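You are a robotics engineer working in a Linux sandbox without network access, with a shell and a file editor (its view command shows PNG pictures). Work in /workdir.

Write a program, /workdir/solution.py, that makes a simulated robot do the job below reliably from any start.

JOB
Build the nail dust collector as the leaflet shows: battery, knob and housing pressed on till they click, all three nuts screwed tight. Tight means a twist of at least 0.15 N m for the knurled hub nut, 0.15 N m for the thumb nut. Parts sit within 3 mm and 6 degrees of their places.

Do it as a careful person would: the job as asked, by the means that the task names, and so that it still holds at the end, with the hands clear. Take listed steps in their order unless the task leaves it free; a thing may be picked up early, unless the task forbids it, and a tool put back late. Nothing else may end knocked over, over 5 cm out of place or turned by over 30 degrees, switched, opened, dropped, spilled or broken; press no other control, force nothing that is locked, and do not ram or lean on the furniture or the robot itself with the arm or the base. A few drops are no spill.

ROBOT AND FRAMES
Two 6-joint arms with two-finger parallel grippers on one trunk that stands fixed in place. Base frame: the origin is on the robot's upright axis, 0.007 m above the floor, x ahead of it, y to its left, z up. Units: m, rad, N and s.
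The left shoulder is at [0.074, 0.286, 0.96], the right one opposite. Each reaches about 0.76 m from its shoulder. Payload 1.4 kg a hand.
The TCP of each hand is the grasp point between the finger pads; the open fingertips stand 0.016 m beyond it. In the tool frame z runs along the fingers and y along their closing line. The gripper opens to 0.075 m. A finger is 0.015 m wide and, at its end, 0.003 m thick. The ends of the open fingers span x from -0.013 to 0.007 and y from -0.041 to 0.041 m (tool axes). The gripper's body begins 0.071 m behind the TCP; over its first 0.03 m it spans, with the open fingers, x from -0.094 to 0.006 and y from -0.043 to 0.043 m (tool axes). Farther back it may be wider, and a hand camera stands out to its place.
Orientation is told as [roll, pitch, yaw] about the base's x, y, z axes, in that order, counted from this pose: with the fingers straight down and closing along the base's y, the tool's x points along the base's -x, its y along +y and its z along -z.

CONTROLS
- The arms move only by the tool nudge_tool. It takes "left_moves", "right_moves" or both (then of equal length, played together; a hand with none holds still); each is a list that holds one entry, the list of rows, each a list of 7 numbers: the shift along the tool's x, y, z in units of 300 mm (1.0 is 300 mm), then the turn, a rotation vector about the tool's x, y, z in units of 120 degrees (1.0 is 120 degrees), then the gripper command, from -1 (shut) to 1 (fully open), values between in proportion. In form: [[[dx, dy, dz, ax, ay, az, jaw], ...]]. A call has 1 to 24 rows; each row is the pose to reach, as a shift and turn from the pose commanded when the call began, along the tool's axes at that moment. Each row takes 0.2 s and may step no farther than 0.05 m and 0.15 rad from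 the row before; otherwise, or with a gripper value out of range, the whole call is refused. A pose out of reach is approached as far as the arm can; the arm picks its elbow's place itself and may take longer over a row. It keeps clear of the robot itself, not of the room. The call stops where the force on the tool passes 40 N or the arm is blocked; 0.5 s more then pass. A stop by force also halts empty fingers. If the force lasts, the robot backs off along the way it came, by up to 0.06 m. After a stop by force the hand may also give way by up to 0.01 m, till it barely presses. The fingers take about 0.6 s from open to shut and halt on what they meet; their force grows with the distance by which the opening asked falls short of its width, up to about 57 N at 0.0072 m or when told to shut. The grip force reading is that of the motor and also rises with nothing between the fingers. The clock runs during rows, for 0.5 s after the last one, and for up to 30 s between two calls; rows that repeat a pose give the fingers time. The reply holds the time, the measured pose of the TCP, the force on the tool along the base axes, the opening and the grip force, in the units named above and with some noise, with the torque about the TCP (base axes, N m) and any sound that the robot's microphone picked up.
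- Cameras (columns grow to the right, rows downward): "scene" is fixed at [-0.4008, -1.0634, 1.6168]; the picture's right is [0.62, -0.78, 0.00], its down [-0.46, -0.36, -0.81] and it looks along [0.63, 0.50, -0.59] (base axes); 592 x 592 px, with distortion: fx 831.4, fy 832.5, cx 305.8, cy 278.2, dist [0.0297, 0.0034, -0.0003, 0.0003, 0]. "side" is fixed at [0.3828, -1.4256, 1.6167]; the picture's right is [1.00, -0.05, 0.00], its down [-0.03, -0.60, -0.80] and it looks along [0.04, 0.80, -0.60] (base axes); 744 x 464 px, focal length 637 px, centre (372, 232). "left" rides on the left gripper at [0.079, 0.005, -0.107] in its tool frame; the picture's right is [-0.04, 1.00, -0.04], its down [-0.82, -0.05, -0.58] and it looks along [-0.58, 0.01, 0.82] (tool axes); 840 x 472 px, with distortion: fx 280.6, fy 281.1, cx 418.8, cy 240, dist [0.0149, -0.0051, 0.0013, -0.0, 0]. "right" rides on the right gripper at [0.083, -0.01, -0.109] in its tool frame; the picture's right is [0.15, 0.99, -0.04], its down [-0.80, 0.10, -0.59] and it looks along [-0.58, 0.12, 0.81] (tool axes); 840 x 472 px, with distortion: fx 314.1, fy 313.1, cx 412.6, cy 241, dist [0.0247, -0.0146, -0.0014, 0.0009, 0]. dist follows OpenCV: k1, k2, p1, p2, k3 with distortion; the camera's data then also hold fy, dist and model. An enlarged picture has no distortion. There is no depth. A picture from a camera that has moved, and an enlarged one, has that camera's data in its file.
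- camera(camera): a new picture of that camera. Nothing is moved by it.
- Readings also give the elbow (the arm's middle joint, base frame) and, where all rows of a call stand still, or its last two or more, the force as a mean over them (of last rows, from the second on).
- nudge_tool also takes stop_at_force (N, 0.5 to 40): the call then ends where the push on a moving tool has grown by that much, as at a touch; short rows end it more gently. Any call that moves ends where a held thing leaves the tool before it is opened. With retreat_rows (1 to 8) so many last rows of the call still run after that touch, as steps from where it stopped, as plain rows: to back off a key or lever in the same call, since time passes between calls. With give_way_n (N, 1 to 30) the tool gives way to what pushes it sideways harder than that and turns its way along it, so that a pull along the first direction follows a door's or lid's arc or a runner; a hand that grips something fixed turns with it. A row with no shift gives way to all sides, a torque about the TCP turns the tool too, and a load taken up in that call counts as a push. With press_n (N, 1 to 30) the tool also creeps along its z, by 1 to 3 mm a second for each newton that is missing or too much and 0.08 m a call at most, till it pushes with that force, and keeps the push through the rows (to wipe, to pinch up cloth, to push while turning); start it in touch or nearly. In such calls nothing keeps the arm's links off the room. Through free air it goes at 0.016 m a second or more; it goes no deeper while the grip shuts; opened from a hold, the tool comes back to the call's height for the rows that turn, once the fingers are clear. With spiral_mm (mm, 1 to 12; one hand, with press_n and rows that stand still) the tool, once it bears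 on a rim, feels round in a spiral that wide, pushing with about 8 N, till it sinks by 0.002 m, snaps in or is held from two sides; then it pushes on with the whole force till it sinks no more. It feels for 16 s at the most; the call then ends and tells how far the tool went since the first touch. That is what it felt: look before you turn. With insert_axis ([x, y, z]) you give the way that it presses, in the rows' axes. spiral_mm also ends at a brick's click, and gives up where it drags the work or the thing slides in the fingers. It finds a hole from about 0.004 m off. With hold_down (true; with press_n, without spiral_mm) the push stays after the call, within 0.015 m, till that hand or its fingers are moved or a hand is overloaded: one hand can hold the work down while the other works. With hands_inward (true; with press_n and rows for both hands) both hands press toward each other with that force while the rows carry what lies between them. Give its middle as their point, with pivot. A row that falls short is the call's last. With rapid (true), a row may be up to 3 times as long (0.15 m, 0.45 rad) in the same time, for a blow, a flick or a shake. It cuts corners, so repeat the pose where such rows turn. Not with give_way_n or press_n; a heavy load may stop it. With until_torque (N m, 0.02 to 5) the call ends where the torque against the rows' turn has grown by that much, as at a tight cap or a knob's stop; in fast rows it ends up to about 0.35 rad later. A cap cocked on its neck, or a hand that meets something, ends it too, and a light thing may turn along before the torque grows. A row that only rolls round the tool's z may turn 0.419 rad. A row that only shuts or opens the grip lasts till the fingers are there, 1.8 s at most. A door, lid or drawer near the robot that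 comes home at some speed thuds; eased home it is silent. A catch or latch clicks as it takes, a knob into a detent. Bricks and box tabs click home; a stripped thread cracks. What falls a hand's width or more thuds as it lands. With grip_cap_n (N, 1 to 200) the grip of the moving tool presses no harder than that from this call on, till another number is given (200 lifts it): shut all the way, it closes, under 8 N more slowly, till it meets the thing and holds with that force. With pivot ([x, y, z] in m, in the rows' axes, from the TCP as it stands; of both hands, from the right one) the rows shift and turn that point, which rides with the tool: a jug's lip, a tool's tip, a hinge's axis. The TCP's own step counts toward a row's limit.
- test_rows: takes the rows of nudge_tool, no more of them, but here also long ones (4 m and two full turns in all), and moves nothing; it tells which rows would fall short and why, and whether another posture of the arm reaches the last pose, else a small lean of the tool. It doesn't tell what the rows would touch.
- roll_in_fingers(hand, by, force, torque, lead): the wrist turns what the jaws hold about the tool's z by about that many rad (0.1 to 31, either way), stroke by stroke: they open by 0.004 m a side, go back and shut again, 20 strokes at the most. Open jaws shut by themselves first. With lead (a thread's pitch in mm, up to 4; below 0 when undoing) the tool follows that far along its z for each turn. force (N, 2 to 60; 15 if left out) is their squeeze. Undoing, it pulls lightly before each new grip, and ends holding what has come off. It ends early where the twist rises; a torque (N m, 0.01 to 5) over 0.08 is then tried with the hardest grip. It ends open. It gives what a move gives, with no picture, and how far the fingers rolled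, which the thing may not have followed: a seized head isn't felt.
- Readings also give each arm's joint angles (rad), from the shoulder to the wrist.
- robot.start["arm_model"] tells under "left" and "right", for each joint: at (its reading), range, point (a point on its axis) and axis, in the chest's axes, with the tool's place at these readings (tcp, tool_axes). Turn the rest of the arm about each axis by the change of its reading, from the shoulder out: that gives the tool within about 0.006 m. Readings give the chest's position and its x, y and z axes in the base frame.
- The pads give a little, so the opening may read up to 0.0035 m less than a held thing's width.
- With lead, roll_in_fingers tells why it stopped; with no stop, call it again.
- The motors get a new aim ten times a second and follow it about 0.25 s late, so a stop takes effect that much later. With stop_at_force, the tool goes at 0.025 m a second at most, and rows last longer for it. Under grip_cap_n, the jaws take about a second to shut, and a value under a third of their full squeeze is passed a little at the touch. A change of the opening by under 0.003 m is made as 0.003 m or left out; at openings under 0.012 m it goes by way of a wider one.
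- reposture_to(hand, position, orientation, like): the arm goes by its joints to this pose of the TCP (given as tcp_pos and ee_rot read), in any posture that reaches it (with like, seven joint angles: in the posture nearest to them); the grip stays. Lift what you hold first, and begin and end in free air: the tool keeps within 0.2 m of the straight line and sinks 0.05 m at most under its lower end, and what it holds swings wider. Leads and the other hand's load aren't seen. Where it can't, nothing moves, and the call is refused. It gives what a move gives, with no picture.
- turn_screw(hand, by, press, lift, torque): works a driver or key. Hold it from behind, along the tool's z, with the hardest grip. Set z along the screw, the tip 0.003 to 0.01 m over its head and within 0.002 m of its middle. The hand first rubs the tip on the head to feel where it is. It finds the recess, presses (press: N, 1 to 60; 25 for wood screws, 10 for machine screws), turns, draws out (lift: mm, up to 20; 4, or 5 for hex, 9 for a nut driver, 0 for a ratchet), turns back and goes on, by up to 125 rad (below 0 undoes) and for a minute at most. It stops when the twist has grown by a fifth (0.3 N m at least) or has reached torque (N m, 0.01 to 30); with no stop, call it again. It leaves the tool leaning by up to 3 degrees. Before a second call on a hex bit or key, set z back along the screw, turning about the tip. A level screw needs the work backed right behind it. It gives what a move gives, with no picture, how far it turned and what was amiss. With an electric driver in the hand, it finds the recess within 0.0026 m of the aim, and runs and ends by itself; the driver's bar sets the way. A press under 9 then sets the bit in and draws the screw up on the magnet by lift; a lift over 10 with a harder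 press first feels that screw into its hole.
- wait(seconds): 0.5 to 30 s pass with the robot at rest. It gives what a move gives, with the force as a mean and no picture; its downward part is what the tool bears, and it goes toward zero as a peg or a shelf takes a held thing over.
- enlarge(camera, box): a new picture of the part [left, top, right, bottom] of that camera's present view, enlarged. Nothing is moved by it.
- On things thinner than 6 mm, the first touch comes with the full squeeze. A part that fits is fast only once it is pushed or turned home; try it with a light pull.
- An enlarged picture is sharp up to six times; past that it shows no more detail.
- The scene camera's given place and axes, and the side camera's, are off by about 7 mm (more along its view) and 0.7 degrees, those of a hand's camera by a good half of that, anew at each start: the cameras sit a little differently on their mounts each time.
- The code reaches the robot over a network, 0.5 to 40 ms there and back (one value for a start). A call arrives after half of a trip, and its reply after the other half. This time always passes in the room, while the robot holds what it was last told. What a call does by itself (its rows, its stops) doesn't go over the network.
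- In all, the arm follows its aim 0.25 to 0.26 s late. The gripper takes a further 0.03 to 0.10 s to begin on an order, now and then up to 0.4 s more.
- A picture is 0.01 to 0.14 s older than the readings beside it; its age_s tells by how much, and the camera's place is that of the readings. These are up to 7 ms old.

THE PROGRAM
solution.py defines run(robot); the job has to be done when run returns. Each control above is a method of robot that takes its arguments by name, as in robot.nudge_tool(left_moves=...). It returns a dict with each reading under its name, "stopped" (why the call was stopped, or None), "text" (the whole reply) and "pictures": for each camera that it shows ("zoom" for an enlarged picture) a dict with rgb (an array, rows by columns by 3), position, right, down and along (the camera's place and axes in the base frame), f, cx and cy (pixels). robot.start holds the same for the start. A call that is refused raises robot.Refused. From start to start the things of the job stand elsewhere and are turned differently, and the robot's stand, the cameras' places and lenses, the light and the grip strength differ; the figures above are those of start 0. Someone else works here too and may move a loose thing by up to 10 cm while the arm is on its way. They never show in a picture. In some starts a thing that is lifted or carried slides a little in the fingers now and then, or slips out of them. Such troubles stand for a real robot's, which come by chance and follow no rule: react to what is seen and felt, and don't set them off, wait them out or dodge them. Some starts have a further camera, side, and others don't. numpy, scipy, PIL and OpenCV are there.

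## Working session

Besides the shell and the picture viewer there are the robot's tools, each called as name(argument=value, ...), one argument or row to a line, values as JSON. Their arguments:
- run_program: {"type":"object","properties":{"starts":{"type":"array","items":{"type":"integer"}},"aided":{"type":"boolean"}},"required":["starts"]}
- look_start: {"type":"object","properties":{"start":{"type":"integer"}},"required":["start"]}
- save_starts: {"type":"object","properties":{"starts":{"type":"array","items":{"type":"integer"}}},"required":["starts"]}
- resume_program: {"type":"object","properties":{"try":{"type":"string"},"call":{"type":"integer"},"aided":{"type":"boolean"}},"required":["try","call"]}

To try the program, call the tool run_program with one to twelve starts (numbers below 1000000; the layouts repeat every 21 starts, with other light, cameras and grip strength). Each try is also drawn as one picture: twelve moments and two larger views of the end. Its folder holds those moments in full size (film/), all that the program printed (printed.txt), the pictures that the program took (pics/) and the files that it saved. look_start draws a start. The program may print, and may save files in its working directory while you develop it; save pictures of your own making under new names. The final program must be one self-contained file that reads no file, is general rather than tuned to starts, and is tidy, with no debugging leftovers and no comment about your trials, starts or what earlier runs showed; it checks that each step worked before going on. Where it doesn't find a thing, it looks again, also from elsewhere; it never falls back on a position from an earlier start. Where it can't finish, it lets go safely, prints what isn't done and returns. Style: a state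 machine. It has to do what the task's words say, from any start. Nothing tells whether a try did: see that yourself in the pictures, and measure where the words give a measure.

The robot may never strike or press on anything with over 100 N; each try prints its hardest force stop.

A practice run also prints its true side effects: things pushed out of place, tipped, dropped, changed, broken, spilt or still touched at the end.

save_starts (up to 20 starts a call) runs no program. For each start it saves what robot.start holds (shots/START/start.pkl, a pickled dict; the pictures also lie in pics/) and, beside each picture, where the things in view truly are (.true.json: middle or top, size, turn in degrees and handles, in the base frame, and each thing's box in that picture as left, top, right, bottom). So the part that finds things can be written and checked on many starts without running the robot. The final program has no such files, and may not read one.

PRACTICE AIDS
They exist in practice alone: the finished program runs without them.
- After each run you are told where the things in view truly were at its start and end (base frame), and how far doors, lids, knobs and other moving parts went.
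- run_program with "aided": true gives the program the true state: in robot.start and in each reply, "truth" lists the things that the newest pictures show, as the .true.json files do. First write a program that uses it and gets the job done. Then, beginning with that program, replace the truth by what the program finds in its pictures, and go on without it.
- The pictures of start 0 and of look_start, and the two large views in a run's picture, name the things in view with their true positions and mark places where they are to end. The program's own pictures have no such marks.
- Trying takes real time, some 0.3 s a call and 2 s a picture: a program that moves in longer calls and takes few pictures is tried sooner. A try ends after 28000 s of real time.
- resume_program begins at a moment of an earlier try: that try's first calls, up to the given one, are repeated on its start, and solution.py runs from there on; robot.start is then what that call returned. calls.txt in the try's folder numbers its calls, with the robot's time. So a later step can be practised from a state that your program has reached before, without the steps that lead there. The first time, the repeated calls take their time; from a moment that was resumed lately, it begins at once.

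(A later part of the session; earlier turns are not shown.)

View /tmp/m.png

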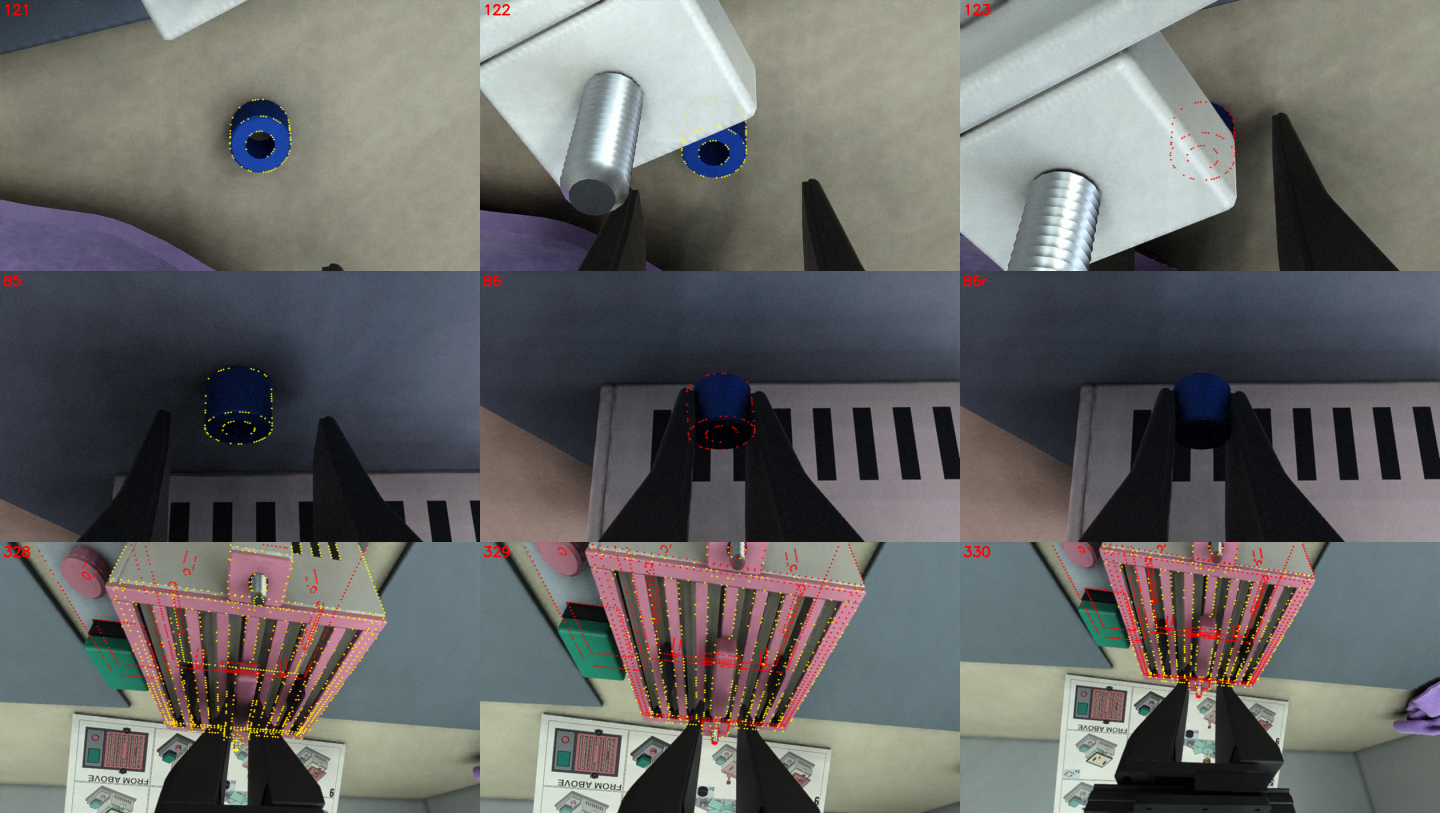

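```bash
cd /workdir && ls && wc -l src/*.py && cat src/70_hands.py
```

```text
__pycache__
b
dr
exp
lg
pics
runs
shots
sm
solution.py
src
src_v1
src_v2
start0
tools
ts
   120 src/00_geometry.py
    43 src/10_arm.py
   166 src/20_shape.py
    27 src/22_hand.py
   123 src/25_parts.py
   224 src/30_vision.py
   102 src/40_belief.py
   148 src/45_motion.py
   156 src/50_kit.py
   182 src/55_world.py
   175 src/57_scout.py
   319 src/60_plan.py
   252 src/70_hands.py
   287 src/80_job.py
  2324 total


# ---------------------------------------------------------------- what the hands can do

# Where a hand looks over the table from: swing inwards (degrees), reach and height (m), and tilt (degrees).
PARKED = {"right": (-30, 0.18, 0.08, 15), "left": (8, 0.18, 0.08, 15)}
LOOKOUTS = [{"right": (10, 0.26, 0.1, 15), "left": (45, 0.3, 0.1, 15)},
            {"right": (-10, 0.22, 0.06, 0), "left": (40, 0.26, 0.06, 0)},
            {"right": (-25, 0.28, 0.1, 15), "left": (15, 0.28, 0.1, 15)},
            {"left": PARKED["left"], "right": (40, 0.3, 0.06, 0)},
            {"left": PARKED["left"], "right": (15, 0.44, 0.06, 10)},
            PARKED]


class Hands:
    TOUCH, FIRM, TIGHT = 6.0, 31.0, 0.25
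    SOFT_SQUEEZE = 2.0 * MM
    # Where to try again, along and across the camera's view. Along it, a thing that catches too low seems too far off.
    PECKS = np.array([(0, 0), (1, 0), (-1, 0), (2, 0.5), (-2, -0.5), (0.5, -1.3), (-0.5, 1.3), (0, 0)]) * MM

    def __init__(self, world, scout, planner):
        self.world, self.scout, self.planner = world, scout, planner

    def travel(self, arm, T, opening=None):
        aims = arm.aims_for(self.planner.path(arm, T, opening or arm.width))
        arm.move(aims + aims[-1:] * 2, opening)

    def stand(self, arm, stance):
        swing, reach, height, tilt = stance
        swing *= arm.sign * DEG
        T = pose(arm.base + rot_z(swing) @ (reach, 0, height), hand_axes(swing, tilt * DEG))
        if not arm.load and norm(gap(T, arm.T)[:3]) > 0.03:
            self.travel(arm, T, FULL_OPENING)

    def spread_out(self, stances):
        for side, stance in stances.items():
            self.stand(getattr(self.world, side), stance)

    def make_way(self, arm):
        self.spread_out({side: stance for side, stance in PARKED.items() if side != arm.side})

    def circle(self, arm, thing):
        """Looks at a thing from three sides, which tells much about the arm and the size of the kit."""
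        self.make_way(arm)
        ahead, reach = heading(thing.middle - arm.base), min(0.42, distance_from(arm, thing.middle) - 0.08)
        for height, turn in ((0.16, -0.7), (0.11, 0.7), (0.12, 0.0)):
            place = arm.base + rot_z(ahead) @ (reach, 0, thing.middle[2] + height - arm.base[2])
            self.travel(arm, pose(place, hand_axes(ahead + turn, 0.3)))
            self.world.find_fingers(arm)
            self.world.look(arm.camera, thing)

    def watch(self, arm, thing, landmarks=()):
        """Sees where a thing and at least one of the landmarks are."""
        world, camera = self.world, arm.camera
        if arm.load and not arm.grips:
            raise Setback(f"the {thing.name} has slipped out of the fingers")
        if landmarks:
            world.chassis.loosen(spread((0.3, 0.3, 0), (0, 0, 0.15)))
        for doubt, margin in ((1, 0.04 if landmarks else 0.02), (3, 0.07)):
            view = world.snap(camera, thing.corners(), margin)
            adrift = bool(landmarks) and not any([world.sight(camera, view, mark) for mark in landmarks])
            seen = world.sight_load(arm, view, doubt) if arm.load is thing else world.sight(camera, view, thing)
            if seen and not adrift and (arm.load is not thing or self.pinched(arm)):
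                return
            arm.doubt(2)
            if not seen and arm.load is not thing:
                thing.loosen(spread(5, 6))
            if adrift:
                world.chassis.loosen(spread((15, 15, 0), (0, 0, 6)))
        world.lose(world.chassis if adrift else thing)

    @staticmethod
    def pinched(arm):
        thing = arm.load
        return thing.shape.distance(apply(inv(thing.local), [PINCH, *(TIPS + PINCH)]) / thing.scale).min() < 1 * MM

    def inspect(self, arm, thing, afresh):
        """Sees how a loose thing lies."""
        def found(radius):
            return self.scout.examine(arm.camera, thing, thing.middle, radius + 0.4 * thing.shape.extent, 0.35)

        thing.loosen(spread((3, 3, 1), (0.5, 0.5, 2)))
        if not (afresh and thing.kind is not CHASSIS and found(0.015) or self.world.look(arm.camera, thing) or found(0.04)):
            self.scout.mistaken.append((thing.kind, thing.middle))
            self.world.lose(thing)

    @staticmethod
    def depth(thing, hand):
        """How far the fingertips are below a thing's top."""
        return max(0.0, thing.corners()[:, 2].max() - apply(hand, TIPS + PINCH)[:, 2].min())

    def hover(self, move, height):
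        return raised(move.hand, self.depth(move.thing, move.hand) + height)

    def grasp(self, move):
        """Takes a thing from just above it, lifts it and sees how it sits between the fingers."""
        arm, thing, planned = move.arm, move.thing, move.thing.middle

        def hand(above=0.0):
            return shifted(move.hand, thing.middle - planned + UP * above)

        arm.go(hand(3 * MM))
        for _ in range(3):
            if not self.world.hides(thing, arm.camera.T[:3, 3]):
                self.watch(arm, thing)
            miss = norm(gap(hand(), arm.T)[:2])
            arm.go(hand())
            if miss < 2.5 * MM:
                break
        if norm(gap(hand(), arm.T)[:3]) > 5 * MM:
            raise Setback(f"the hand did not get to the {thing.name}")
        if thing.kind is DAMPER:
            arm.pinch(move.width - self.SOFT_SQUEEZE)
        else:
            arm.jaws(0.0)
        if not arm.grips or abs(arm.width - move.width) > 6 * MM:
            raise Setback(f"the fingers missed the {thing.name}")
        thing.local = inv(thing.parent.T) @ shifted(move.source, thing.middle - planned)
        thing.attach(arm)
        arm.load = thing
        thing.loosen(spread((0.5, 4, 0.3), (4, 1, 4)), pose(PINCH))
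        thing.pin(inv(move.hand) @ move.source, spread((1e3, 0.5, 1e3), (1.5, 1e3, 1.5)))
        arm.rise(0.06 if thing.kind is CHASSIS else 0.03)
        thing.loosen(spread(0.3, (0.3, 2, 0.3)), pose(PINCH))
        if thing.kind in (MOTOR, IMPELLER):
            thing.loosen(spread(0, (0, 0, 12)), thing.local)
        gripped = apply(inv(thing.local), PINCH)
        if not self.world.look(arm.camera, thing):
            self.watch(arm, thing)
        if norm(apply(thing.local, gripped) - PINCH) > (1.3 if thing.kind is DAMPER else 5) * MM:
            raise Setback(f"the {thing.name} has slid between the fingers")

    def carry(self, arm, T):
        self.travel(arm, T @ inv(arm.load.local))

    @staticmethod
    def check_turn(thing, goal):
        if norm(gap(goal, thing.T)[3:]) > 9 * DEG:
            raise Setback(f"the {thing.name} has turned between the fingers")

    def touch_down(self, arm, goal):
        arm.go(raised(goal, 3 * MM) @ inv(arm.load.local))
        if arm.load.kind is DAMPER:
            arm.go(raised(goal, -2.5 * MM) @ inv(arm.load.local))
        else:
            self.feel_down(arm)

    def feel_down(self, arm):
        touch = max(self.TOUCH - 1, min(arm.force[2], self.TOUCH) + 3)
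        for _ in range(25):
            if arm.force[2] > touch:
                return
            arm.rise(-3 * MM)
        raise Setback(f"nothing bears the {arm.load.name}")

    def align(self, arm, seat, edge, aside):
        """Brings the held thing over its seat, just clear of an edge at this height, or higher if it gets no nearer there."""
        thing, above, beside = arm.load, edge + 3 * MM, math.inf
        for slack in np.linspace(0.9, 1.8, 8) * MM * (2 if seat.fixing == RAM else 1):
            if arm.force[2] > self.TOUCH:
                arm.relax(3 * MM)
                above += 2 * MM
            self.watch(arm, thing, seat.landmarks)
            goal = shifted(seat.nearest(thing.T, above), aside)
            self.check_turn(thing, goal)
            miss = gap(goal, thing.T)
            if norm(miss[:2]) < slack and abs(miss[2]) < 2 * MM and norm(miss[3:]) * max(0.05, thing.shape.extent) < slack:
                return
            lift = 2 * MM if norm(miss[:2]) > max(2 * MM, 0.8 * beside) else 0.0
            above, beside = above + lift, norm(miss[:2])
            if beside + norm(miss[3:]) * thing.shape.extent > 8 * MM:
                lift += 8 * MM
            arm.go(raised(goal, lift) @ inv(thing.local), 1.0 if norm(miss[:3]) > 3 * MM else 0.7)
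        raise Setback(f"the {thing.name} could not be lined up")

    def sink(self, arm, seat, step, steer, aside=0.0):
        """Moves the held thing down into its seat by a step, and somewhat towards its middle."""
        thing, most = arm.load, spread(1.5, 1.5)
        goal = shifted(seat.nearest(thing.T, seat.misfit(thing)[1]), aside)
        hand = nudged(thing.T, np.clip(gap(goal, thing.T) * steer, -most, most)) @ inv(thing.local)
        arm.go(raised(hand, -step), pace=0.003)
        self.watch(arm, thing, seat.landmarks)

    def lower(self, arm, seat):
        """Slides the held thing into its seat as far as it goes easily. Where it catches, it is lifted and tried a little aside."""
        thing, touches, touching, aside, soft = arm.load, 0, False, 0.0, seat.kind is DAMPER
        rim = seat.mouth - (5 if soft else 3.5 if seat.fixing == CLICK else 2.3) * MM
        bottom = rim - 2 * MM if soft else 1 * MM
        enough = rim if soft or seat.fixing in (CLICK, THREAD) else seat.proud
        self.align(arm, seat, seat.mouth, aside)
        for _ in range(36):
            above, grip = seat.misfit(thing)[1], thing.seen_from(arm.camera)
            touches += touching
            if above < bottom or touches > len(self.PECKS) or touching and above < enough:
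                break
            if touching:
                peck = self.PECKS[touches - 1] * (1.0 if soft else 0.6 if above > rim else 0.35)
                peck[0] += soft * 0.7 * np.clip(seat.mouth - 1.2 * MM - above, -2 * MM, 3 * MM)
                aside = rot_z(heading(thing.middle - arm.camera.T[:3, 3])) @ (*peck, 0)
                arm.rise(max(0.0, arm.reading[2, 3] - arm.aim[2, 3]) + 2 * MM)
                self.align(arm, seat, seat.mouth if above > rim else above, aside)
            else:
                careful = seat.fixing != RAM and (above > rim or seat.fixing or soft)
                self.sink(arm, seat, min(3 * MM if careful else 6 * MM, above - bottom + 1.2 * MM), 0.6, aside)
            slid = np.any(np.abs(gap(thing.seen_from(arm.camera), grip)) > spread(0.8, 3))
            touching = arm.force[2] > (0.4 if soft else 1) * self.TOUCH or slid
        if seat.misfit(thing)[1] > enough:
            raise Setback(f"the {thing.name} did not go into its seat")

    def press(self, arm, seat):
        for _ in range(18):
            if arm.clicked or arm.force[2] > self.FIRM:
                break
            self.sink(arm, seat, 2.5 * MM, np.repeat([0.0, 0.6 * (seat.fixing == CLICK)], 3))
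        arm.relax()
        if not arm.clicked:
            raise Setback(f"no click was heard under the {arm.load.name}")

    def let_go(self, arm, bearer):
        thing = arm.load
        if arm.force[2] > 4:
            arm.relax()
        arm.jaws(arm.width + RELEASE_GAP + 1 * MM)
        thing.attach(bearer)
        arm.load = None
        thing.loosen(spread((2, 2, 4), 3))
        arm.rise(self.depth(thing, arm.T) + 0.012, 0.008)
        arm.move([arm.aim])

    def twist(self, arm, seat, holds):
        """Gives a nut one stroke. Tells how far the hand turned, and whether the twist stopped it."""
        nut, opening = seat.thing, arm.opening
        for _ in range(4):
            nut.loosen(spread((0, 0, 0.7), 0))
            self.watch(arm, nut, seat.landmarks)
            hands = seat.pose(seat.misfit(nut)[1]) @ holds
            miss = norm(gap(hands[0], arm.T)[:2])
            arm.go(hands[0])
            if miss < 2 * MM:
                break
        aims = arm.aims_for(inverse(arm.base, hands))
        arm.jaws(0.0)
        if abs(arm.width - nut.kind.grips[0][1] * nut.scale) > 4 * MM:
            raise Setback(f"the fingers missed the {nut.name}")
        stopped = arm.play([raised(aim, -1.5 * MM) for aim in aims[1:]], until_torque=self.TIGHT)
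        arm.jaws(opening)
        if stopped:
            arm.aim = arm.reading
        reached = int(np.argmin([norm(gap(aim, arm.reading)[3:]) for aim in aims]))
        arm.move([raised(aim, 2 * MM) for aim in aims[reached::-1] + aims[:1]])
        self.world.chassis.loosen(spread((1, 1, 0), (0, 0, 3 if stopped else 0.5)))
        return reached * norm(gap(holds[0], holds[1])[3:]), bool(stopped)
```

```bash
cd /workdir && cat src/80_job.py
```

```text
# ---------------------------------------------------------------- the job as a state machine

State = enum.Enum("State", "SURVEY SEARCH CHOOSE APPROACH GRASP CARRY SET_DOWN INSERT PRESS RELEASE CHECK SCREW "
                           "RECOVER GIVE_UP FINISH END")


class Job:
    """Each state is the method of that name. It gives the next state, or raises a Setback."""
    MOST_SETBACKS, MOST_MOVES = 9, 18

    def __init__(self, robot):
        self.world = world = World(robot)
        self.scout, self.planner = Scout(world), Planner(world)
        self.hands = Hands(world, self.scout, self.planner)
        self.seats = leaflet_steps(*(world.all(kind)[0] for kind in (CHASSIS, MOTOR, IMPELLER, HOUSING, GRILLE)))
        self.arm, self.errand, self.move, self.troubled = world.right, None, NO_MOVE, None
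        self.berth, self.berthed, self.fumbles, self.picked = None, False, 0, NO_MOVE
        self.setbacks, self.moves = collections.Counter(), collections.Counter()

    def run(self):
        state = State.SURVEY
        while state is not State.END:
            try:
                state = getattr(self, state.name.lower())()
            except Exception as trouble:
                print(f"{state.name}: {trouble}")
                self.setbacks[self.seat] += 1
                self.troubled = state
                if state in (State.GIVE_UP, State.FINISH):
                    state = State(state.value + 1)
                else:
                    state = State.RECOVER if self.setbacks[self.seat] < self.MOST_SETBACKS else State.GIVE_UP
        undone = [f"{seat.kind.name} {seat.fixing or 'put in place'}" for seat in self.seats if not seat.done]
        print("Not done: " + "; ".join(undone) + "." if undone else "The dust collector is built.")

    @property
    def seat(self):
        return next((seat for seat in self.seats if not seat.done), None)

    @property
    def missing(self):
        return [thing for thing in self.world.things if not thing.known and thing.kind is not LEAFLET]

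    def scan(self):
        return self.scout.scan([arm.camera for arm in self.world.arms] + self.world.fixed)

    def look_about(self):
        for stances in LOOKOUTS:
            if self.missing:
                self.hands.spread_out(stances)
                self.scan()

    def survey(self):
        """Finds the parts and the boards."""
        world, hands = self.world, self.hands
        hands.spread_out(PARKED)
        for arm in world.arms:
            world.find_fingers(arm)
        self.scan()
        if not world.chassis.known:
            self.look_about()
        if not world.chassis.known:
            raise Setback("the chassis was not found")
        hands.circle(self.planner.nearest_arm(world.chassis), world.chassis)
        self.look_about()
        hands.spread_out(PARKED)
        self.scout.map_table(self.scan())
        for thing in [world.chassis, *world.loose()]:
            world.rest(thing)
        return State.CHOOSE

    def search(self):
        """Finds again what was moved or dropped."""
        self.scan()
        self.look_about()
        if self.missing:
            self.scout.mistaken.clear()
        return State.CHOOSE

    def choose(self):
        """Decides what is to be moved next."""
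        world, planner, seat = self.world, self.planner, self.seat
        if seat is None:
            return State.FINISH
        if self.moves[seat] > self.MOST_MOVES:
            return State.GIVE_UP
        if not world.chassis.known:
            raise Setback("the chassis was not found")
        if seat.thing:
            return State.SCREW
        if not self.berthed and self.berth is None:
            self.berth = planner.berth()
            self.berthed = self.berth is None
        for planner.pick_gap in PICK_GAPS:
            for self.errand in self.errands():
                self.move = self.errand()
                if self.move:
                    self.moves[seat] += 1
                    return State.CARRY if self.move.arm.load else State.APPROACH
        raise Setback(f"no {seat.kind.name} is in sight and in reach")

    def errands(self):
        """Planners of the moves that would help now, the most urgent first."""
        world, planner, seat, held = self.world, self.planner, self.seat, self.arm.load

        def bringing(thing):
            return lambda: planner.bring(thing, seat)

        def aside(thing):
            own = next((other for other in self.seats
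                        if other.kind is thing.kind and not other.done and other.host not in world.loose()), None)
            return lambda: own and planner.relay(thing, own) or planner.relay(thing, None)

        def berthing():
            return planner.direct(world.chassis, self.berth[None])

        def clearing(thing, errand, depth):
            for other in planner.hindrances(thing, errand):
                yield from clearing(other, aside(other), depth - 1) if depth else [aside(other)]

        if held is world.chassis:
            yield berthing
        elif held:
            due = held.kind is seat.kind and self.berthed and self.fumbles < 2
            yield bringing(held) if due else aside(held)
        if held:
            yield lambda: self.picked
        if not self.berthed:
            planner.reserved = [world.chassis.body(self.berth)]
            yield from [aside(thing) for thing in planner.in_the_way(CHASSIS)] or [berthing]
            self.berthed = True
        planner.reserved = reserved = [world.all(HOUSING)[0].body(raised(other.pose(), 0.015)) for other in self.seats
                                       if other.kind is HOUSING and not other.done]
        if seat.kind is HOUSING and self.moves[seat] < 4:
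            yield from map(aside, planner.in_the_way(HOUSING))
        wanted = sorted((thing for thing in world.loose() if thing.kind is seat.kind),
                        key=lambda thing: norm(thing.middle - seat.pose()[:3, 3]))
        yield from map(bringing, wanted)
        for depth, thing in itertools.product((0, 1), wanted):
            planner.reserved = reserved
            yield from clearing(thing, bringing(thing), depth)

    def replan(self):
        self.move = self.errand()
        if not self.move:
            raise Setback("no way to go on with this part")

    def approach(self):
        """Comes down over the part in stages, and plans the grip anew from each closer look."""
        thing, seat = self.move.thing, self.seat
        for stage in range(5):
            self.arm, hover = self.move.arm, self.hands.hover(self.move, 0.02 if stage else 0.06)
            miss = gap(hover, self.arm.T)
            if stage > 1 and norm(miss[:2]) < 5 * MM and norm(miss[3:]) < 4 * DEG:
                return State.GRASP
            self.hands.make_way(self.arm)
            self.hands.travel(self.arm, hover, min(FULL_OPENING, self.move.width + self.planner.pick_gap))
            if stage < 4:
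                self.hands.inspect(self.arm, thing, afresh=stage == 0)
                unpressed = seat.fixing == RAM or seat.fixing == CLICK and not self.arm.clicked
                if thing.kind is seat.kind and seat.holds(thing) and not unpressed:
                    return State.CHECK
                self.replan()
        return State.GRASP

    def grasp(self):
        self.fumbles, self.picked = 0, self.move._replace(goal=raised(self.move.source, 3 * MM), seat=None)
        self.arm.clicked = False
        self.planner.failed_grips.append(self.move.hand)
        self.hands.grasp(self.move)
        self.planner.failed_grips.clear()
        self.replan()
        return State.CARRY

    def carry(self):
        seat = self.move.seat
        self.hands.carry(self.arm, raised(self.move.goal, seat.mouth + 0.018 if seat else 0.018))
        return State.INSERT if seat else State.SET_DOWN

    def set_down(self):
        thing = self.arm.load
        self.hands.watch(self.arm, thing)
        self.hands.check_turn(thing, self.move.goal)
        self.hands.touch_down(self.arm, self.move.goal)
        self.hands.let_go(self.arm, self.world.table)
        self.berthed |= thing is self.world.chassis
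        self.hands.inspect(self.arm, thing, afresh=lean(thing.T) > 8 * DEG)
        self.world.rest(thing)
        return State.CHOOSE

    def insert(self):
        self.hands.lower(self.arm, self.seat)
        return State.PRESS if self.seat.fixing in (CLICK, RAM) else State.RELEASE

    def press(self):
        seat = self.seat
        self.hands.press(self.arm, seat)
        seat.done = seat.fixing == RAM
        return State.CHOOSE if seat.done else State.RELEASE

    def release(self):
        """Lets go of a part in its seat, and sees where it has come to rest."""
        seat, thing = self.seat, self.arm.load
        self.hands.let_go(self.arm, seat.host)
        if seat.fixing == CLICK:
            thing.put(seat.host, seat.nearest(thing.T), spread(0.4, 0.5))
        else:
            above = 0.0 if thing.kind is DAMPER else max(0.0, seat.misfit(thing)[1])
            thing.put(seat.host, seat.nearest(thing.T, above), spread((0.7, 0.7, 4), 2))
        self.hands.watch(self.arm, thing, seat.landmarks)
        return State.CHECK

    def check(self):
        seat, thing = self.seat, self.move.thing
        if not seat.holds(thing):
            raise Setback(f"the {thing.name} does not sit in its place")
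        thing.attach(seat.host)
        thing.pin(inv(seat.host.T) @ seat.nearest(thing.T), spread((0.3, 0.3, 1e3 if seat.fixing == THREAD else 1), 0.4))
        thing.seat, seat.thing, seat.done = seat, thing, seat.fixing != THREAD
        if thing.kind is HOUSING and self.arm.clicked:
            self.seat.done = True
        return State.CHOOSE

    def screw(self):
        """Turns the nut stroke by stroke, till it is down and a new grip cannot turn it further."""
        seat, nut = self.seat, self.seat.thing
        self.arm, holds = self.planner.stroke(seat)
        self.hands.make_way(self.arm)
        self.hands.travel(self.arm, seat.pose(seat.mouth + 0.015) @ holds[0], nut.kind.grips[0][1] + 0.012)
        turns, stops = 0.0, 0
        while turns < 16 and stops < 6:
            angle, stopped = self.hands.twist(self.arm, seat, holds)
            turns, stops = turns + angle / (2 * math.pi), (stops + 1) * stopped
            if stops > 1 and angle < 40 * DEG and seat.misfit(nut)[1] < 3.5 * MM:
                seat.done = True
                self.arm.rise(0.03)
                return State.CHOOSE
        raise Setback(f"the {nut.name} does not come tight")

    def recover(self):
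        """Ends any push, lets go of a part that is no longer held well, and gets the hand clear."""
        arm, thing = self.arm, self.arm.load
        reply = self.world.robot.wait(seconds=1.0)
        for each in self.world.arms:
            each.read(reply)
        arm.relax()
        if thing:
            self.fumbles += 1
            unfit = self.troubled is State.GRASP or self.troubled is State.SET_DOWN and (self.fumbles > 2 or not thing.known)
            thing.known = arm.grips
            if arm.grips and arm.clicked and self.move.seat is self.seat:
                return State.PRESS
            if arm.grips and unfit:
                self.hands.feel_down(arm)
            if unfit or not arm.grips:
                thing.attach(self.world.table)
                arm.load, thing.known, thing.dropped = None, False, True
        if not arm.load:
            arm.jaws(max(arm.opening, arm.width + RELEASE_GAP))
        height = min(arm.T[2, 3] + (0.035 if arm.load else 0.07), self.world.table.T[2, 3] + 0.2)
        arm.move(arm.aims_for([lifted(arm, arm.true_q, height)]), pace=0.008)
        arm.aim = arm.reading
        return State.SURVEY if not self.world.boards else State.SEARCH if self.missing else State.CHOOSE

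    def give_up(self):
        """Puts back what is still held."""
        if self.arm.load and self.arm.grips:
            self.move = self.picked
            self.arm.rise(0.03)
            self.carry()
            self.hands.touch_down(self.arm, self.move.goal)
            self.hands.let_go(self.arm, self.world.table)
        return State.FINISH

    def finish(self):
        """Takes the hands away."""
        if not (self.arm.load and self.arm.grips):
            self.arm.load = None
            self.arm.jaws(self.arm.width + RELEASE_GAP)
        self.hands.spread_out(PARKED)
        return State.END


def run(robot):
    Job(robot).run()
```

```bash
cd /workdir && cat src/55_world.py src/57_scout.py
```

```text
# ---------------------------------------------------------------- the robot and the table

class World:
    FIT_ERROR, SQUASHED_FIT_ERROR = spread((0.12, 0.12, 0.5), 0.25), spread((0.15, 0.15, 40), 2)

    def __init__(self, robot):
        self.robot, self.belief = robot, Belief()
        self.left, self.right = self.arms = [Arm(robot, self.belief, side) for side in ("left", "right")]
        self.fixed = [Camera(self.belief, name, robot.start["pictures"][name])
                      for name in ("scene", "side") if name in robot.start["pictures"]]
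        self.table = Frame(self.belief, None, pose((0, 0, self.right.base[2] - 0.22)), spread((0, 0, 15), 0))
        self.things = [Thing(self.belief, kind) for kind in KIT for _ in range(kind.count)]
        self.chassis, self.boards = self.all(CHASSIS)[0], []

    def all(self, kind):
        return [thing for thing in self.things if thing.kind is kind]

    def loose(self):
        """The parts that lie about."""
        return [thing for thing in self.things if thing.known and not thing.seat and thing.kind not in (CHASSIS, LEAFLET)]

    def bodies(self, but=()):
        """What is known to stand on the table."""
        things = [thing for thing in self.things if (self.chassis if thing.seat else thing).known]
        return [thing.body() for thing in things + self.boards if thing not in but]

    def lose(self, thing):
        """Gives a thing up for lost. The chassis will be sought with all that is built on it."""
        thing.known = bool(thing.seat)
        if thing is self.chassis:
            whole = Shape(0)
            for part in [thing] + [part for part in self.things if part.seat]:
                T = part.seen_from(thing)
                whole.add(part.kind.shape, pose(T[:3, 3] / (thing.scale * MM), T[:3, :3]))
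            thing.shape = whole.done()
        raise Setback(f"the {thing.name} is not where it was expected")

    def cast(self, eye, points, but=()):
        """Where rays from the eye first meet a known thing on their way to the points."""
        share = np.ones(len(points))
        for shape, scale, T in self.bodies(but):
            share = np.minimum(share, shape.hits(apply(inv(T), eye) / scale, apply(inv(T), points) / scale).min(0))
        return eye + (points - eye) * share[:, None]

    def hides(self, thing, eye):
        return norm(self.cast(eye, thing.middle[None], [thing])[0] - thing.middle) > thing.shape.extent

    def ground(self, points, but=()):
        """The heights of what lies under the points."""
        points = points * (1, 1, 0) + UP * self.table.T[2, 3]
        return self.cast(points.mean(0) + 20 * UP, points, but)[:, 2]

    def rest(self, thing):
        """Takes it that a thing lies on what is under it."""
        if thing.kind.flip is not None and thing.T[2, 2] < 0:
            thing.local = thing.local @ pose(thing.kind.flip[:3, 3] * thing.scale, thing.kind.flip[:3, :3])
        thing.attach(self.table)
        T, corners = thing.local, thing.corners()
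        around = np.vstack([thing.middle, corners + unit((corners - thing.middle) * (1, 1, 0)) * 8 * MM])
        under = self.ground(around, [thing]) if self.boards else self.table.T[2, 3] + np.array([0, Board.THICKNESS])
        uneven, foot = np.ptp(under) / MM, corners[:, 2].min()
        height, doubt = (under.min(), 1) if self.boards and foot < under.min() else (np.median(under), 1 + 0.6 * uneven)
        level = pose(T[:3, 3] + UP * (height - foot), rot_exp(np.cross(T[:3, 2], UP)) @ T[:3, :3])
        sway = 1e3 if lean(T) > 12 * DEG else 0.3 + uneven / 4
        thing.pin(level, spread((1e4, 1e4, doubt), (sway, sway, 1e3)))

    def occluders(self, camera, but=()):
        hands = [(hand_shape(round(arm.width / MM), arm.camera is not camera), 1.0, arm.T) for arm in self.arms]
        back = inv(camera.T)
        return [(shape, scale, back @ T) for shape, scale, T in self.bodies(but) + hands]

    def snap(self, camera, points, margin):
        """An enlarged picture of the points with a margin (m) round them, or None if they are out of view."""
        points, whole = apply(inv(camera.T), points), camera.whole
        points = points[points[:, 2] > 0.03]
        if not len(points):
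            return None
        uv, pad = whole.project(points), whole.f * margin / points[:, 2:]
        low, high = np.maximum((uv - pad).min(0), 0), np.minimum((uv + pad).max(0), whole.size)
        if np.any(high - low < 4):
            return None
        half = whole.size * min(1.0, max(np.max((high - low) / whole.size), 1 / 6)) / 2
        middle = np.clip((low + high) / 2, half, whole.size - half)
        return self.picture(camera, [*(middle - half), *(middle + half)])

    def picture(self, camera, box=None):
        box = np.rint(box or [0, 0, *camera.whole.size]).astype(int).tolist()
        picture = self.robot.enlarge(camera=camera.name, box=box)["pictures"]["zoom"]
        if camera.parent:
            camera.parent.note(camera_pose(picture) @ inv(camera.given))
        return View(picture)

    def expect(self, camera, frame):
        """A frame's believed pose in a camera's frame, how that hangs on the state, and its covariance."""
        expected, H = frame.seen_from(camera), frame.jacobian_from(camera)
        if frame.scaled:
            H[:3, self.belief.states[0]] -= expected[:3, 3]
        return expected, H, H @ self.belief.P @ H.T + np.diag(spread(0.5, 0.4) ** 2)

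    def accept(self, camera, frame, fit):
        _, H, _ = self.expect(camera, frame)
        before, ray = self.belief.scale, unit(fit.T[:3, 3])
        axes = twice(rot_exp(np.cross(UP, ray)))
        squashed = any(arm.load is frame and frame.kind is DAMPER for arm in self.arms)
        error = (self.SQUASHED_FIT_ERROR if squashed else self.FIT_ERROR) * np.repeat([max(1.0, norm(fit.T[:3, 3]) / 0.2), 1.0], 3)
        error[2] = math.hypot(error[2], norm(fit.T[:3, 3]) * 0.6 / np.ptp(fit.outline.uv, axis=0).max() / max(fit.share, 0.3))
        soften = np.linalg.inv(np.eye(6) + fit.information @ axes @ np.diag(error ** 2) @ axes.T)

        def residual():
            size = self.belief.scale / before if frame.scaled else 1.0
            return gap(pose(fit.T[:3, 3] * size, fit.T[:3, :3]), frame.seen_from(camera))

        self.belief.update(H, soften @ fit.information, residual, soften @ fit.pull)

    @staticmethod
    def match(view, shape, scale, expected, covariance, others):
        """The best fit of a shape near where it is expected."""
        middle = apply(expected, shape.middle * scale)
        L, across = lever(middle - expected[:3, 3]), np.eye(3) - np.outer(unit(middle), unit(middle))
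        radius = 3 * math.sqrt(np.linalg.eigvalsh(across @ (L @ covariance @ L.T)[:3, :3] @ across)[-1])
        fits = [Fit(view, shape, scale, expected, expected, covariance, others,
                    min(30.0, max(8.0, min(radius, 3 * MM) * view.f / middle[2])))]
        if fits[0].score < 0.8 or radius > 4 * MM:
            telling = np.eye(3) - np.outer(expected[:3, 2], expected[:3, 2]) * (shape.extent < 0.02)
            variances, axes = np.linalg.eigh(telling @ covariance[3:, 3:] @ telling)
            step = max(4 * DEG, 2.5 * MM / shape.extent)
            count = min(8, int(2.5 * math.sqrt(variances[-1]) / step + 0.5))
            poses = [pose(middle, rot_exp(axes[:, -1] * k * step)) @ shifted(expected, -middle) for k in range(-count, count + 1)]
            fits += [Fit(view, shape, scale, start, expected, covariance, others, reach)
                     for _, start, reach in search(view, shape, scale, poses, radius + 3 * MM, others, 2)]
        for fit in fits:
            d = gap(fit.T, expected)
            fit.surprise = d @ np.linalg.solve(covariance, d)
        return max(fits, key=lambda fit: fit.score - 0.002 * fit.surprise)

    def sight(self, camera, view, thing, rival=-math.inf):
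        """Learns from a view where a thing is. The more that surprises, the more plainly it has to beat a rival score."""
        expected, _, covariance = self.expect(camera, thing)
        if not view or apply(expected, thing.shape.middle)[2] < 0.03:
            return False
        fit = self.match(view, thing.shape, thing.scale, expected, covariance, self.occluders(camera, [thing]))
        thing.fit = fit
        least = max(rival + 0.08 + 0.015 * fit.surprise, 0.37 if thing.seat else thing.kind.least_score)
        if fit.score < least or (fit.share < 0.12 and fit.count < 60) or fit.surprise > 60:
            return False
        self.accept(camera, thing, fit)
        thing.score = fit.score
        return True

    def sight_load(self, arm, view, slip):
        """Sees that the held thing is there. Its pose is changed only if it plainly has slid between the fingers."""
        thing, camera, certain = arm.load, arm.camera, self.belief.P.copy()
        if not view:
            return False
        T = thing.seen_from(camera)
        still = Fit(view, thing.shape, thing.scale, T, T, np.diag(spread(0.03, 0.03) ** 2), self.occluders(camera, [thing]), 4)
        thing.still = still
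        if still.score > 0.9 * thing.score:
            return True
        slide = 2.0 if thing.kind is DAMPER else 0.6
        thing.loosen(slip * spread((slide, 0.15, slide), (0.4, 7, 0.4)), pose(PINCH))
        thing.loosen(spread((0, 0, 4 * (slip - 1)), 0), inv(arm.T))
        if self.sight(camera, view, thing, still.score):
            return True
        self.belief.P = certain
        return still.score > 0.6 * thing.score

    def look(self, camera, thing):
        return self.sight(camera, self.snap(camera, thing.corners(), 0.02), thing)

    def find_fingers(self, arm):
        """Learns how a hand's camera sits from where it sees the fingers."""
        shape = hand_shape(round(arm.width / MM, 1), body=False, fine=True)
        view = self.snap(arm.camera, apply(arm.T, shape.corners[shape.corners[:, 2] > -0.02]), 0.02)
        expected, _, covariance = self.expect(arm.camera, arm)
        fit = self.match(view, shape, 1.0, expected, covariance, [])
        arm.fit = fit
        if fit.score > 0.5:
            self.accept(arm.camera, arm, fit)
        return fit.score > 0.5


# ---------------------------------------------------------------- finding things

class Scout:
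    """Searches whole pictures for the things whose places are not known, and maps the table."""
    CELL = 2 * MM
    GROUND = np.stack(np.meshgrid(np.arange(0.1, 0.9, CELL), np.arange(-0.9, 0.6, CELL), 0.0, indexing="ij"), -1)[:, :, 0]

    def __init__(self, world):
        self.world, self.mistaken = world, []

    def overhead(self, camera, view, height, unmasked=()):
        """A view laid onto a plane over the table: the cells' places and colours, and which show nothing known."""
        bare = np.ones(view.rgb.shape[:2], np.uint8)
        for shape, scale, T in self.world.occluders(camera, [*self.world.boards, *unmasked]):
            for *_, corners in shape.solids:
                corners = apply(T, corners * MM * scale)
                if corners[:, 2].min() > 0.02:
                    cv2.fillConvexPoly(bare, cv2.convexHull(np.rint(view.project(corners)).astype(np.int32)), 0)
        places = self.GROUND + UP * (self.world.table.T[2, 3] + height)
        uv = view.project(apply(inv(camera.T), places)).astype(np.float32)
        return places, view.colours(uv, 0.7), cv2.remap(cv2.erode(bare, np.ones((5, 5))), uv, None, cv2.INTER_NEAREST) > 0

    def clues(self, camera, view, kind):
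        """Places where the view shows a blot of a kind's colour and size, the likeliest first."""
        world, height = self.world, kind.shape.middle[2] + Board.THICKNESS / 2
        perches = [thing for thing in world.things if world.boards and thing.scaled and kind.colour not in thing.shape.materials]
        places, colours, bare = self.overhead(camera, view, height, perches)
        suits = likeness(colours, kind.colour)[0] * bare
        if not kind.small:
            light = np.log(colours.mean(-1) + 12)
            suits *= ramp(cv2.morphologyEx(light, cv2.MORPH_GRADIENT, np.ones((3, 3))), 0.05, 0.2)
        size = kind.shape.extent / self.CELL
        stride = max(1, int(size / 5))
        blots = cv2.blur(cv2.blur(suits, (int(0.7 * size) | 1,) * 2), (int(0.7 * size) | 1,) * 2)[::stride, ::stride]
        peaks = np.argwhere((blots == ndimage.maximum_filter(blots, 7)) & (blots > 0.03))
        ring = np.array([rot_z(a)[:2, 0] for a in np.arange(12) * math.pi / 6]) * 1.6 * size / stride
        around = ndimage.map_coordinates(blots, (peaks[:, None] + ring).transpose(2, 0, 1), order=1, mode="nearest")
        strength = blots[tuple(peaks.T)] - np.sort(around, 1)[:, -3 if kind.small else -5]
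        found = []
        for k in np.argsort(-strength):
            place = places[tuple(peaks[k] * stride)]
            if (strength[k] > (0.1 if kind.small else 0.02) and all(norm(place - p) > kind.shape.extent / 2 for p in found)
                    and min(norm((place - arm.base)[:2]) for arm in world.arms) < 0.8 + kind.shape.extent):
                found.append(place)
        eye, lift = camera.T[:3, 3], UP * kind.shape.middle[2]
        others = [thing for thing in world.things + world.boards if thing not in perches]
        return [world.cast(eye - lift, place[None] - lift, others)[0] + lift for place in found[:kind.count + 4]]

    def guesses(self, camera, view, thing, place, radius, best=1):
        """The poses near a place, in the camera's frame, that suit a view best."""
        back = inv(camera.T)
        unsure = thing.kind.turns == ROUND or thing.dropped and best > 1 or sum(other.known for other in self.world.things) < 2
        depths = (1.0, 0.925, 1.075) if unsure else (1.0,)
        poses = [pose(apply(back, place) * depth, back[:3, :3] @ R) @ pose(-thing.shape.middle * thing.scale)
                 for depth in depths for R in thing.kind.attitudes(thing.dropped)]
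        return search(view, thing.shape, thing.scale, poses, radius, self.others(camera, thing), best)

    def others(self, camera, thing):
        return self.world.occluders(camera, self.world.boards + [thing])

    def examine(self, camera, thing, place, radius=0.012, least_share=0.6):
        """Takes a close picture of a place, and enters the thing if it is there."""
        world, shape, others = self.world, thing.shape, self.others(camera, thing)
        view = world.snap(camera, place[None], 1.3 * shape.extent + radius)
        if not view:
            return False

        def fitted(T, reach):
            return Fit(view, shape, thing.scale, T, T, np.diag(spread(20, 6) ** 2), others, reach)

        def middle(fit):
            return apply(camera.T @ fit.T, shape.middle * thing.scale)

        def merit(fit):
            upright = abs((camera.T @ fit.T)[2, 2]) > math.cos(12 * DEG)
            return fit.score * min(1.0, fit.share / 0.8) + 0.05 * upright

        guesses = self.guesses(camera, view, thing, place, radius, 7 if thing.kind.small or thing.dropped else 3)
        fits = [fitted(T, reach) for _, T, reach in guesses]
        if thing.known:
            fits.append(fitted(thing.seen_from(camera), 12.0))
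        fits += [fitted(fit.T @ change, 8.0) for fit in fits for change in thing.kind.lookalikes]
        near = radius + 0.3 * shape.extent + 0.01 + 0.12 * norm(place - camera.T[:3, 3])
        self.fit = fit = max((fit for fit in fits if norm(middle(fit) - place) < near), key=merit, default=None)
        least_score = 0.8 if thing.kind is LEAFLET else 0.58 if thing.kind.turns == ROUND else 0.52
        least_share *= 1.0 if shape is thing.kind.shape else 0.3
        if fit is None or fit.score < least_score or fit.share < least_share or not self.vacant(middle(fit), thing):
            return False
        if fit.score < 0.8 and any(kind is thing.kind and norm(spot - middle(fit)) < 0.025 for kind, spot in self.mistaken):
            return False
        thing.shape = thing.kind.shape
        thing.put(camera, camera.T @ fit.T, spread(50, 10))
        world.accept(camera, thing, fit)
        world.rest(thing)
        thing.known, thing.dropped = True, False
        return True

    def leads(self, views, thing):
        """Cameras and places that are worth a close picture, the most promising first."""
        clues = [(rank, camera, place) for camera, view in views.items()
                 for rank, place in enumerate(self.clues(camera, view, thing.kind))]
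        doubtful = []
        for _, camera, place in sorted(clues, key=lambda clue: clue[0] + 2 * norm(clue[2] - clue[1].T[:3, 3])):
            if self.vacant(place, thing):
                for score, T, _ in self.guesses(camera, views[camera], thing, place, 0.6 * thing.shape.extent):
                    lead = camera, apply(camera.T @ T, thing.shape.middle * thing.scale)
                    self.score = score
                    if score > (0.62 if thing.kind.small else 0.45):
                        yield lead
                    elif score > 0.25:
                        doubtful.append((score, lead))
        for self.score, lead in sorted(doubtful, key=lambda item: -item[0])[:thing.kind.count + 2]:
            if self.vacant(lead[1], thing):
                yield lead

    def vacant(self, place, thing):
        return all(norm((other.middle - place)[:2]) > (0.01 if thing.known else 0.02)
                   for other in self.world.all(thing.kind) if other.known and other is not thing)

    def scan(self, cameras):
        world = self.world
        views = {camera: world.picture(camera) for camera in cameras}
        for kind in sorted(KIT, key=lambda kind: not all(thing.known for thing in world.all(kind))):
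            missing = [thing for thing in world.all(kind) if not thing.known]
            for camera, place in self.leads(views, missing[0]) if missing else ():
                if self.examine(camera, missing[-1], place) and missing.pop() and not missing:
                    break
            if not kind.small and kind is not LEAFLET and not missing and not world.boards:
                for camera, view in views.items():
                    world.sight(camera, view, world.all(kind)[0])
        return views

    def votes(self, views, among):
        """For each cell, how many views show board there, how many the table top and how many something else."""
        votes = np.zeros((3, *among.shape), np.float32)
        for camera, view in views.items():
            _, colours, bare = self.overhead(camera, view, Board.THICKNESS)
            r, g, b = np.moveaxis(np.log(colours + 12), -1, 0)
            shade = np.stack([r - b, g - (r + b) / 2, 0.3 * g], -1)
            samples = shade[bare & (among > 0)]
            if len(samples) > 5000:
                samples = samples[np.argsort(samples[:, 0])]
                cool, warm = np.median(samples[:len(samples) // 3], 0), np.median(samples[-len(samples) // 5:], 0)
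                board, top = (np.linalg.norm(shade - c, axis=-1) < norm(warm - cool) / 2 for c in (cool, warm))
                votes += np.array([board, top, ~board & ~top]) * bare * (1.0 if camera.parent else 0.5)
        return votes

    def map_table(self, views):
        """Enters the two boards, which lie among the parts."""
        world, cells = self.world, self.GROUND[..., :2]
        middles = np.array([thing.middle[:2] for thing in world.things if thing.known and thing.scaled])
        among = np.zeros(cells.shape[:2], np.uint8)
        cv2.fillConvexPoly(among, cv2.convexHull(((middles - cells[0, 0]) / self.CELL)[:, ::-1].astype(np.int32)), 1)
        board, top, other = self.votes(views, among)
        evidence = board - top - 0.3 * other

        def square(p, points):
            local = np.abs((points - p[:2]) @ rot_z(p[2] * 7)[:2, :2])
            return ramp(p[3] / 2 - np.maximum(local[..., 0], local[..., 1]), -self.CELL, self.CELL)

        for _ in range(2):
            trusted = np.where(among, evidence, np.minimum(evidence, 0))
            start = cells[among > 0][cv2.blur(trusted, (int(0.27 / self.CELL),) * 2)[among > 0].argmax()]
            near = np.linalg.norm(cells - start, axis=-1) < 0.26
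            points, values, p = cells[near], evidence[near], np.array([*start, 0.0, 0.29])
            for _ in range(2):
                p = optimize.minimize(lambda p: -values @ square(p, points) + ((p[3] - 0.29) / MM) ** 2 / 5, p, method="Nelder-Mead",
                                      options=dict(initial_simplex=p + 0.015 * np.eye(5, 4), xatol=2e-4, fatol=3)).x
            world.boards.append(Board(world.belief, p[3]))
            landmark = min((thing for thing in world.things if thing.known and not thing.kind.small),
                           key=lambda thing: norm(thing.middle[:2] - p[:2]))
            world.boards[-1].lay(world.table, landmark, pose((*p[:2], 0), rot_z(p[2] * 7)))
            evidence = evidence - 9 * square(p, cells)
```

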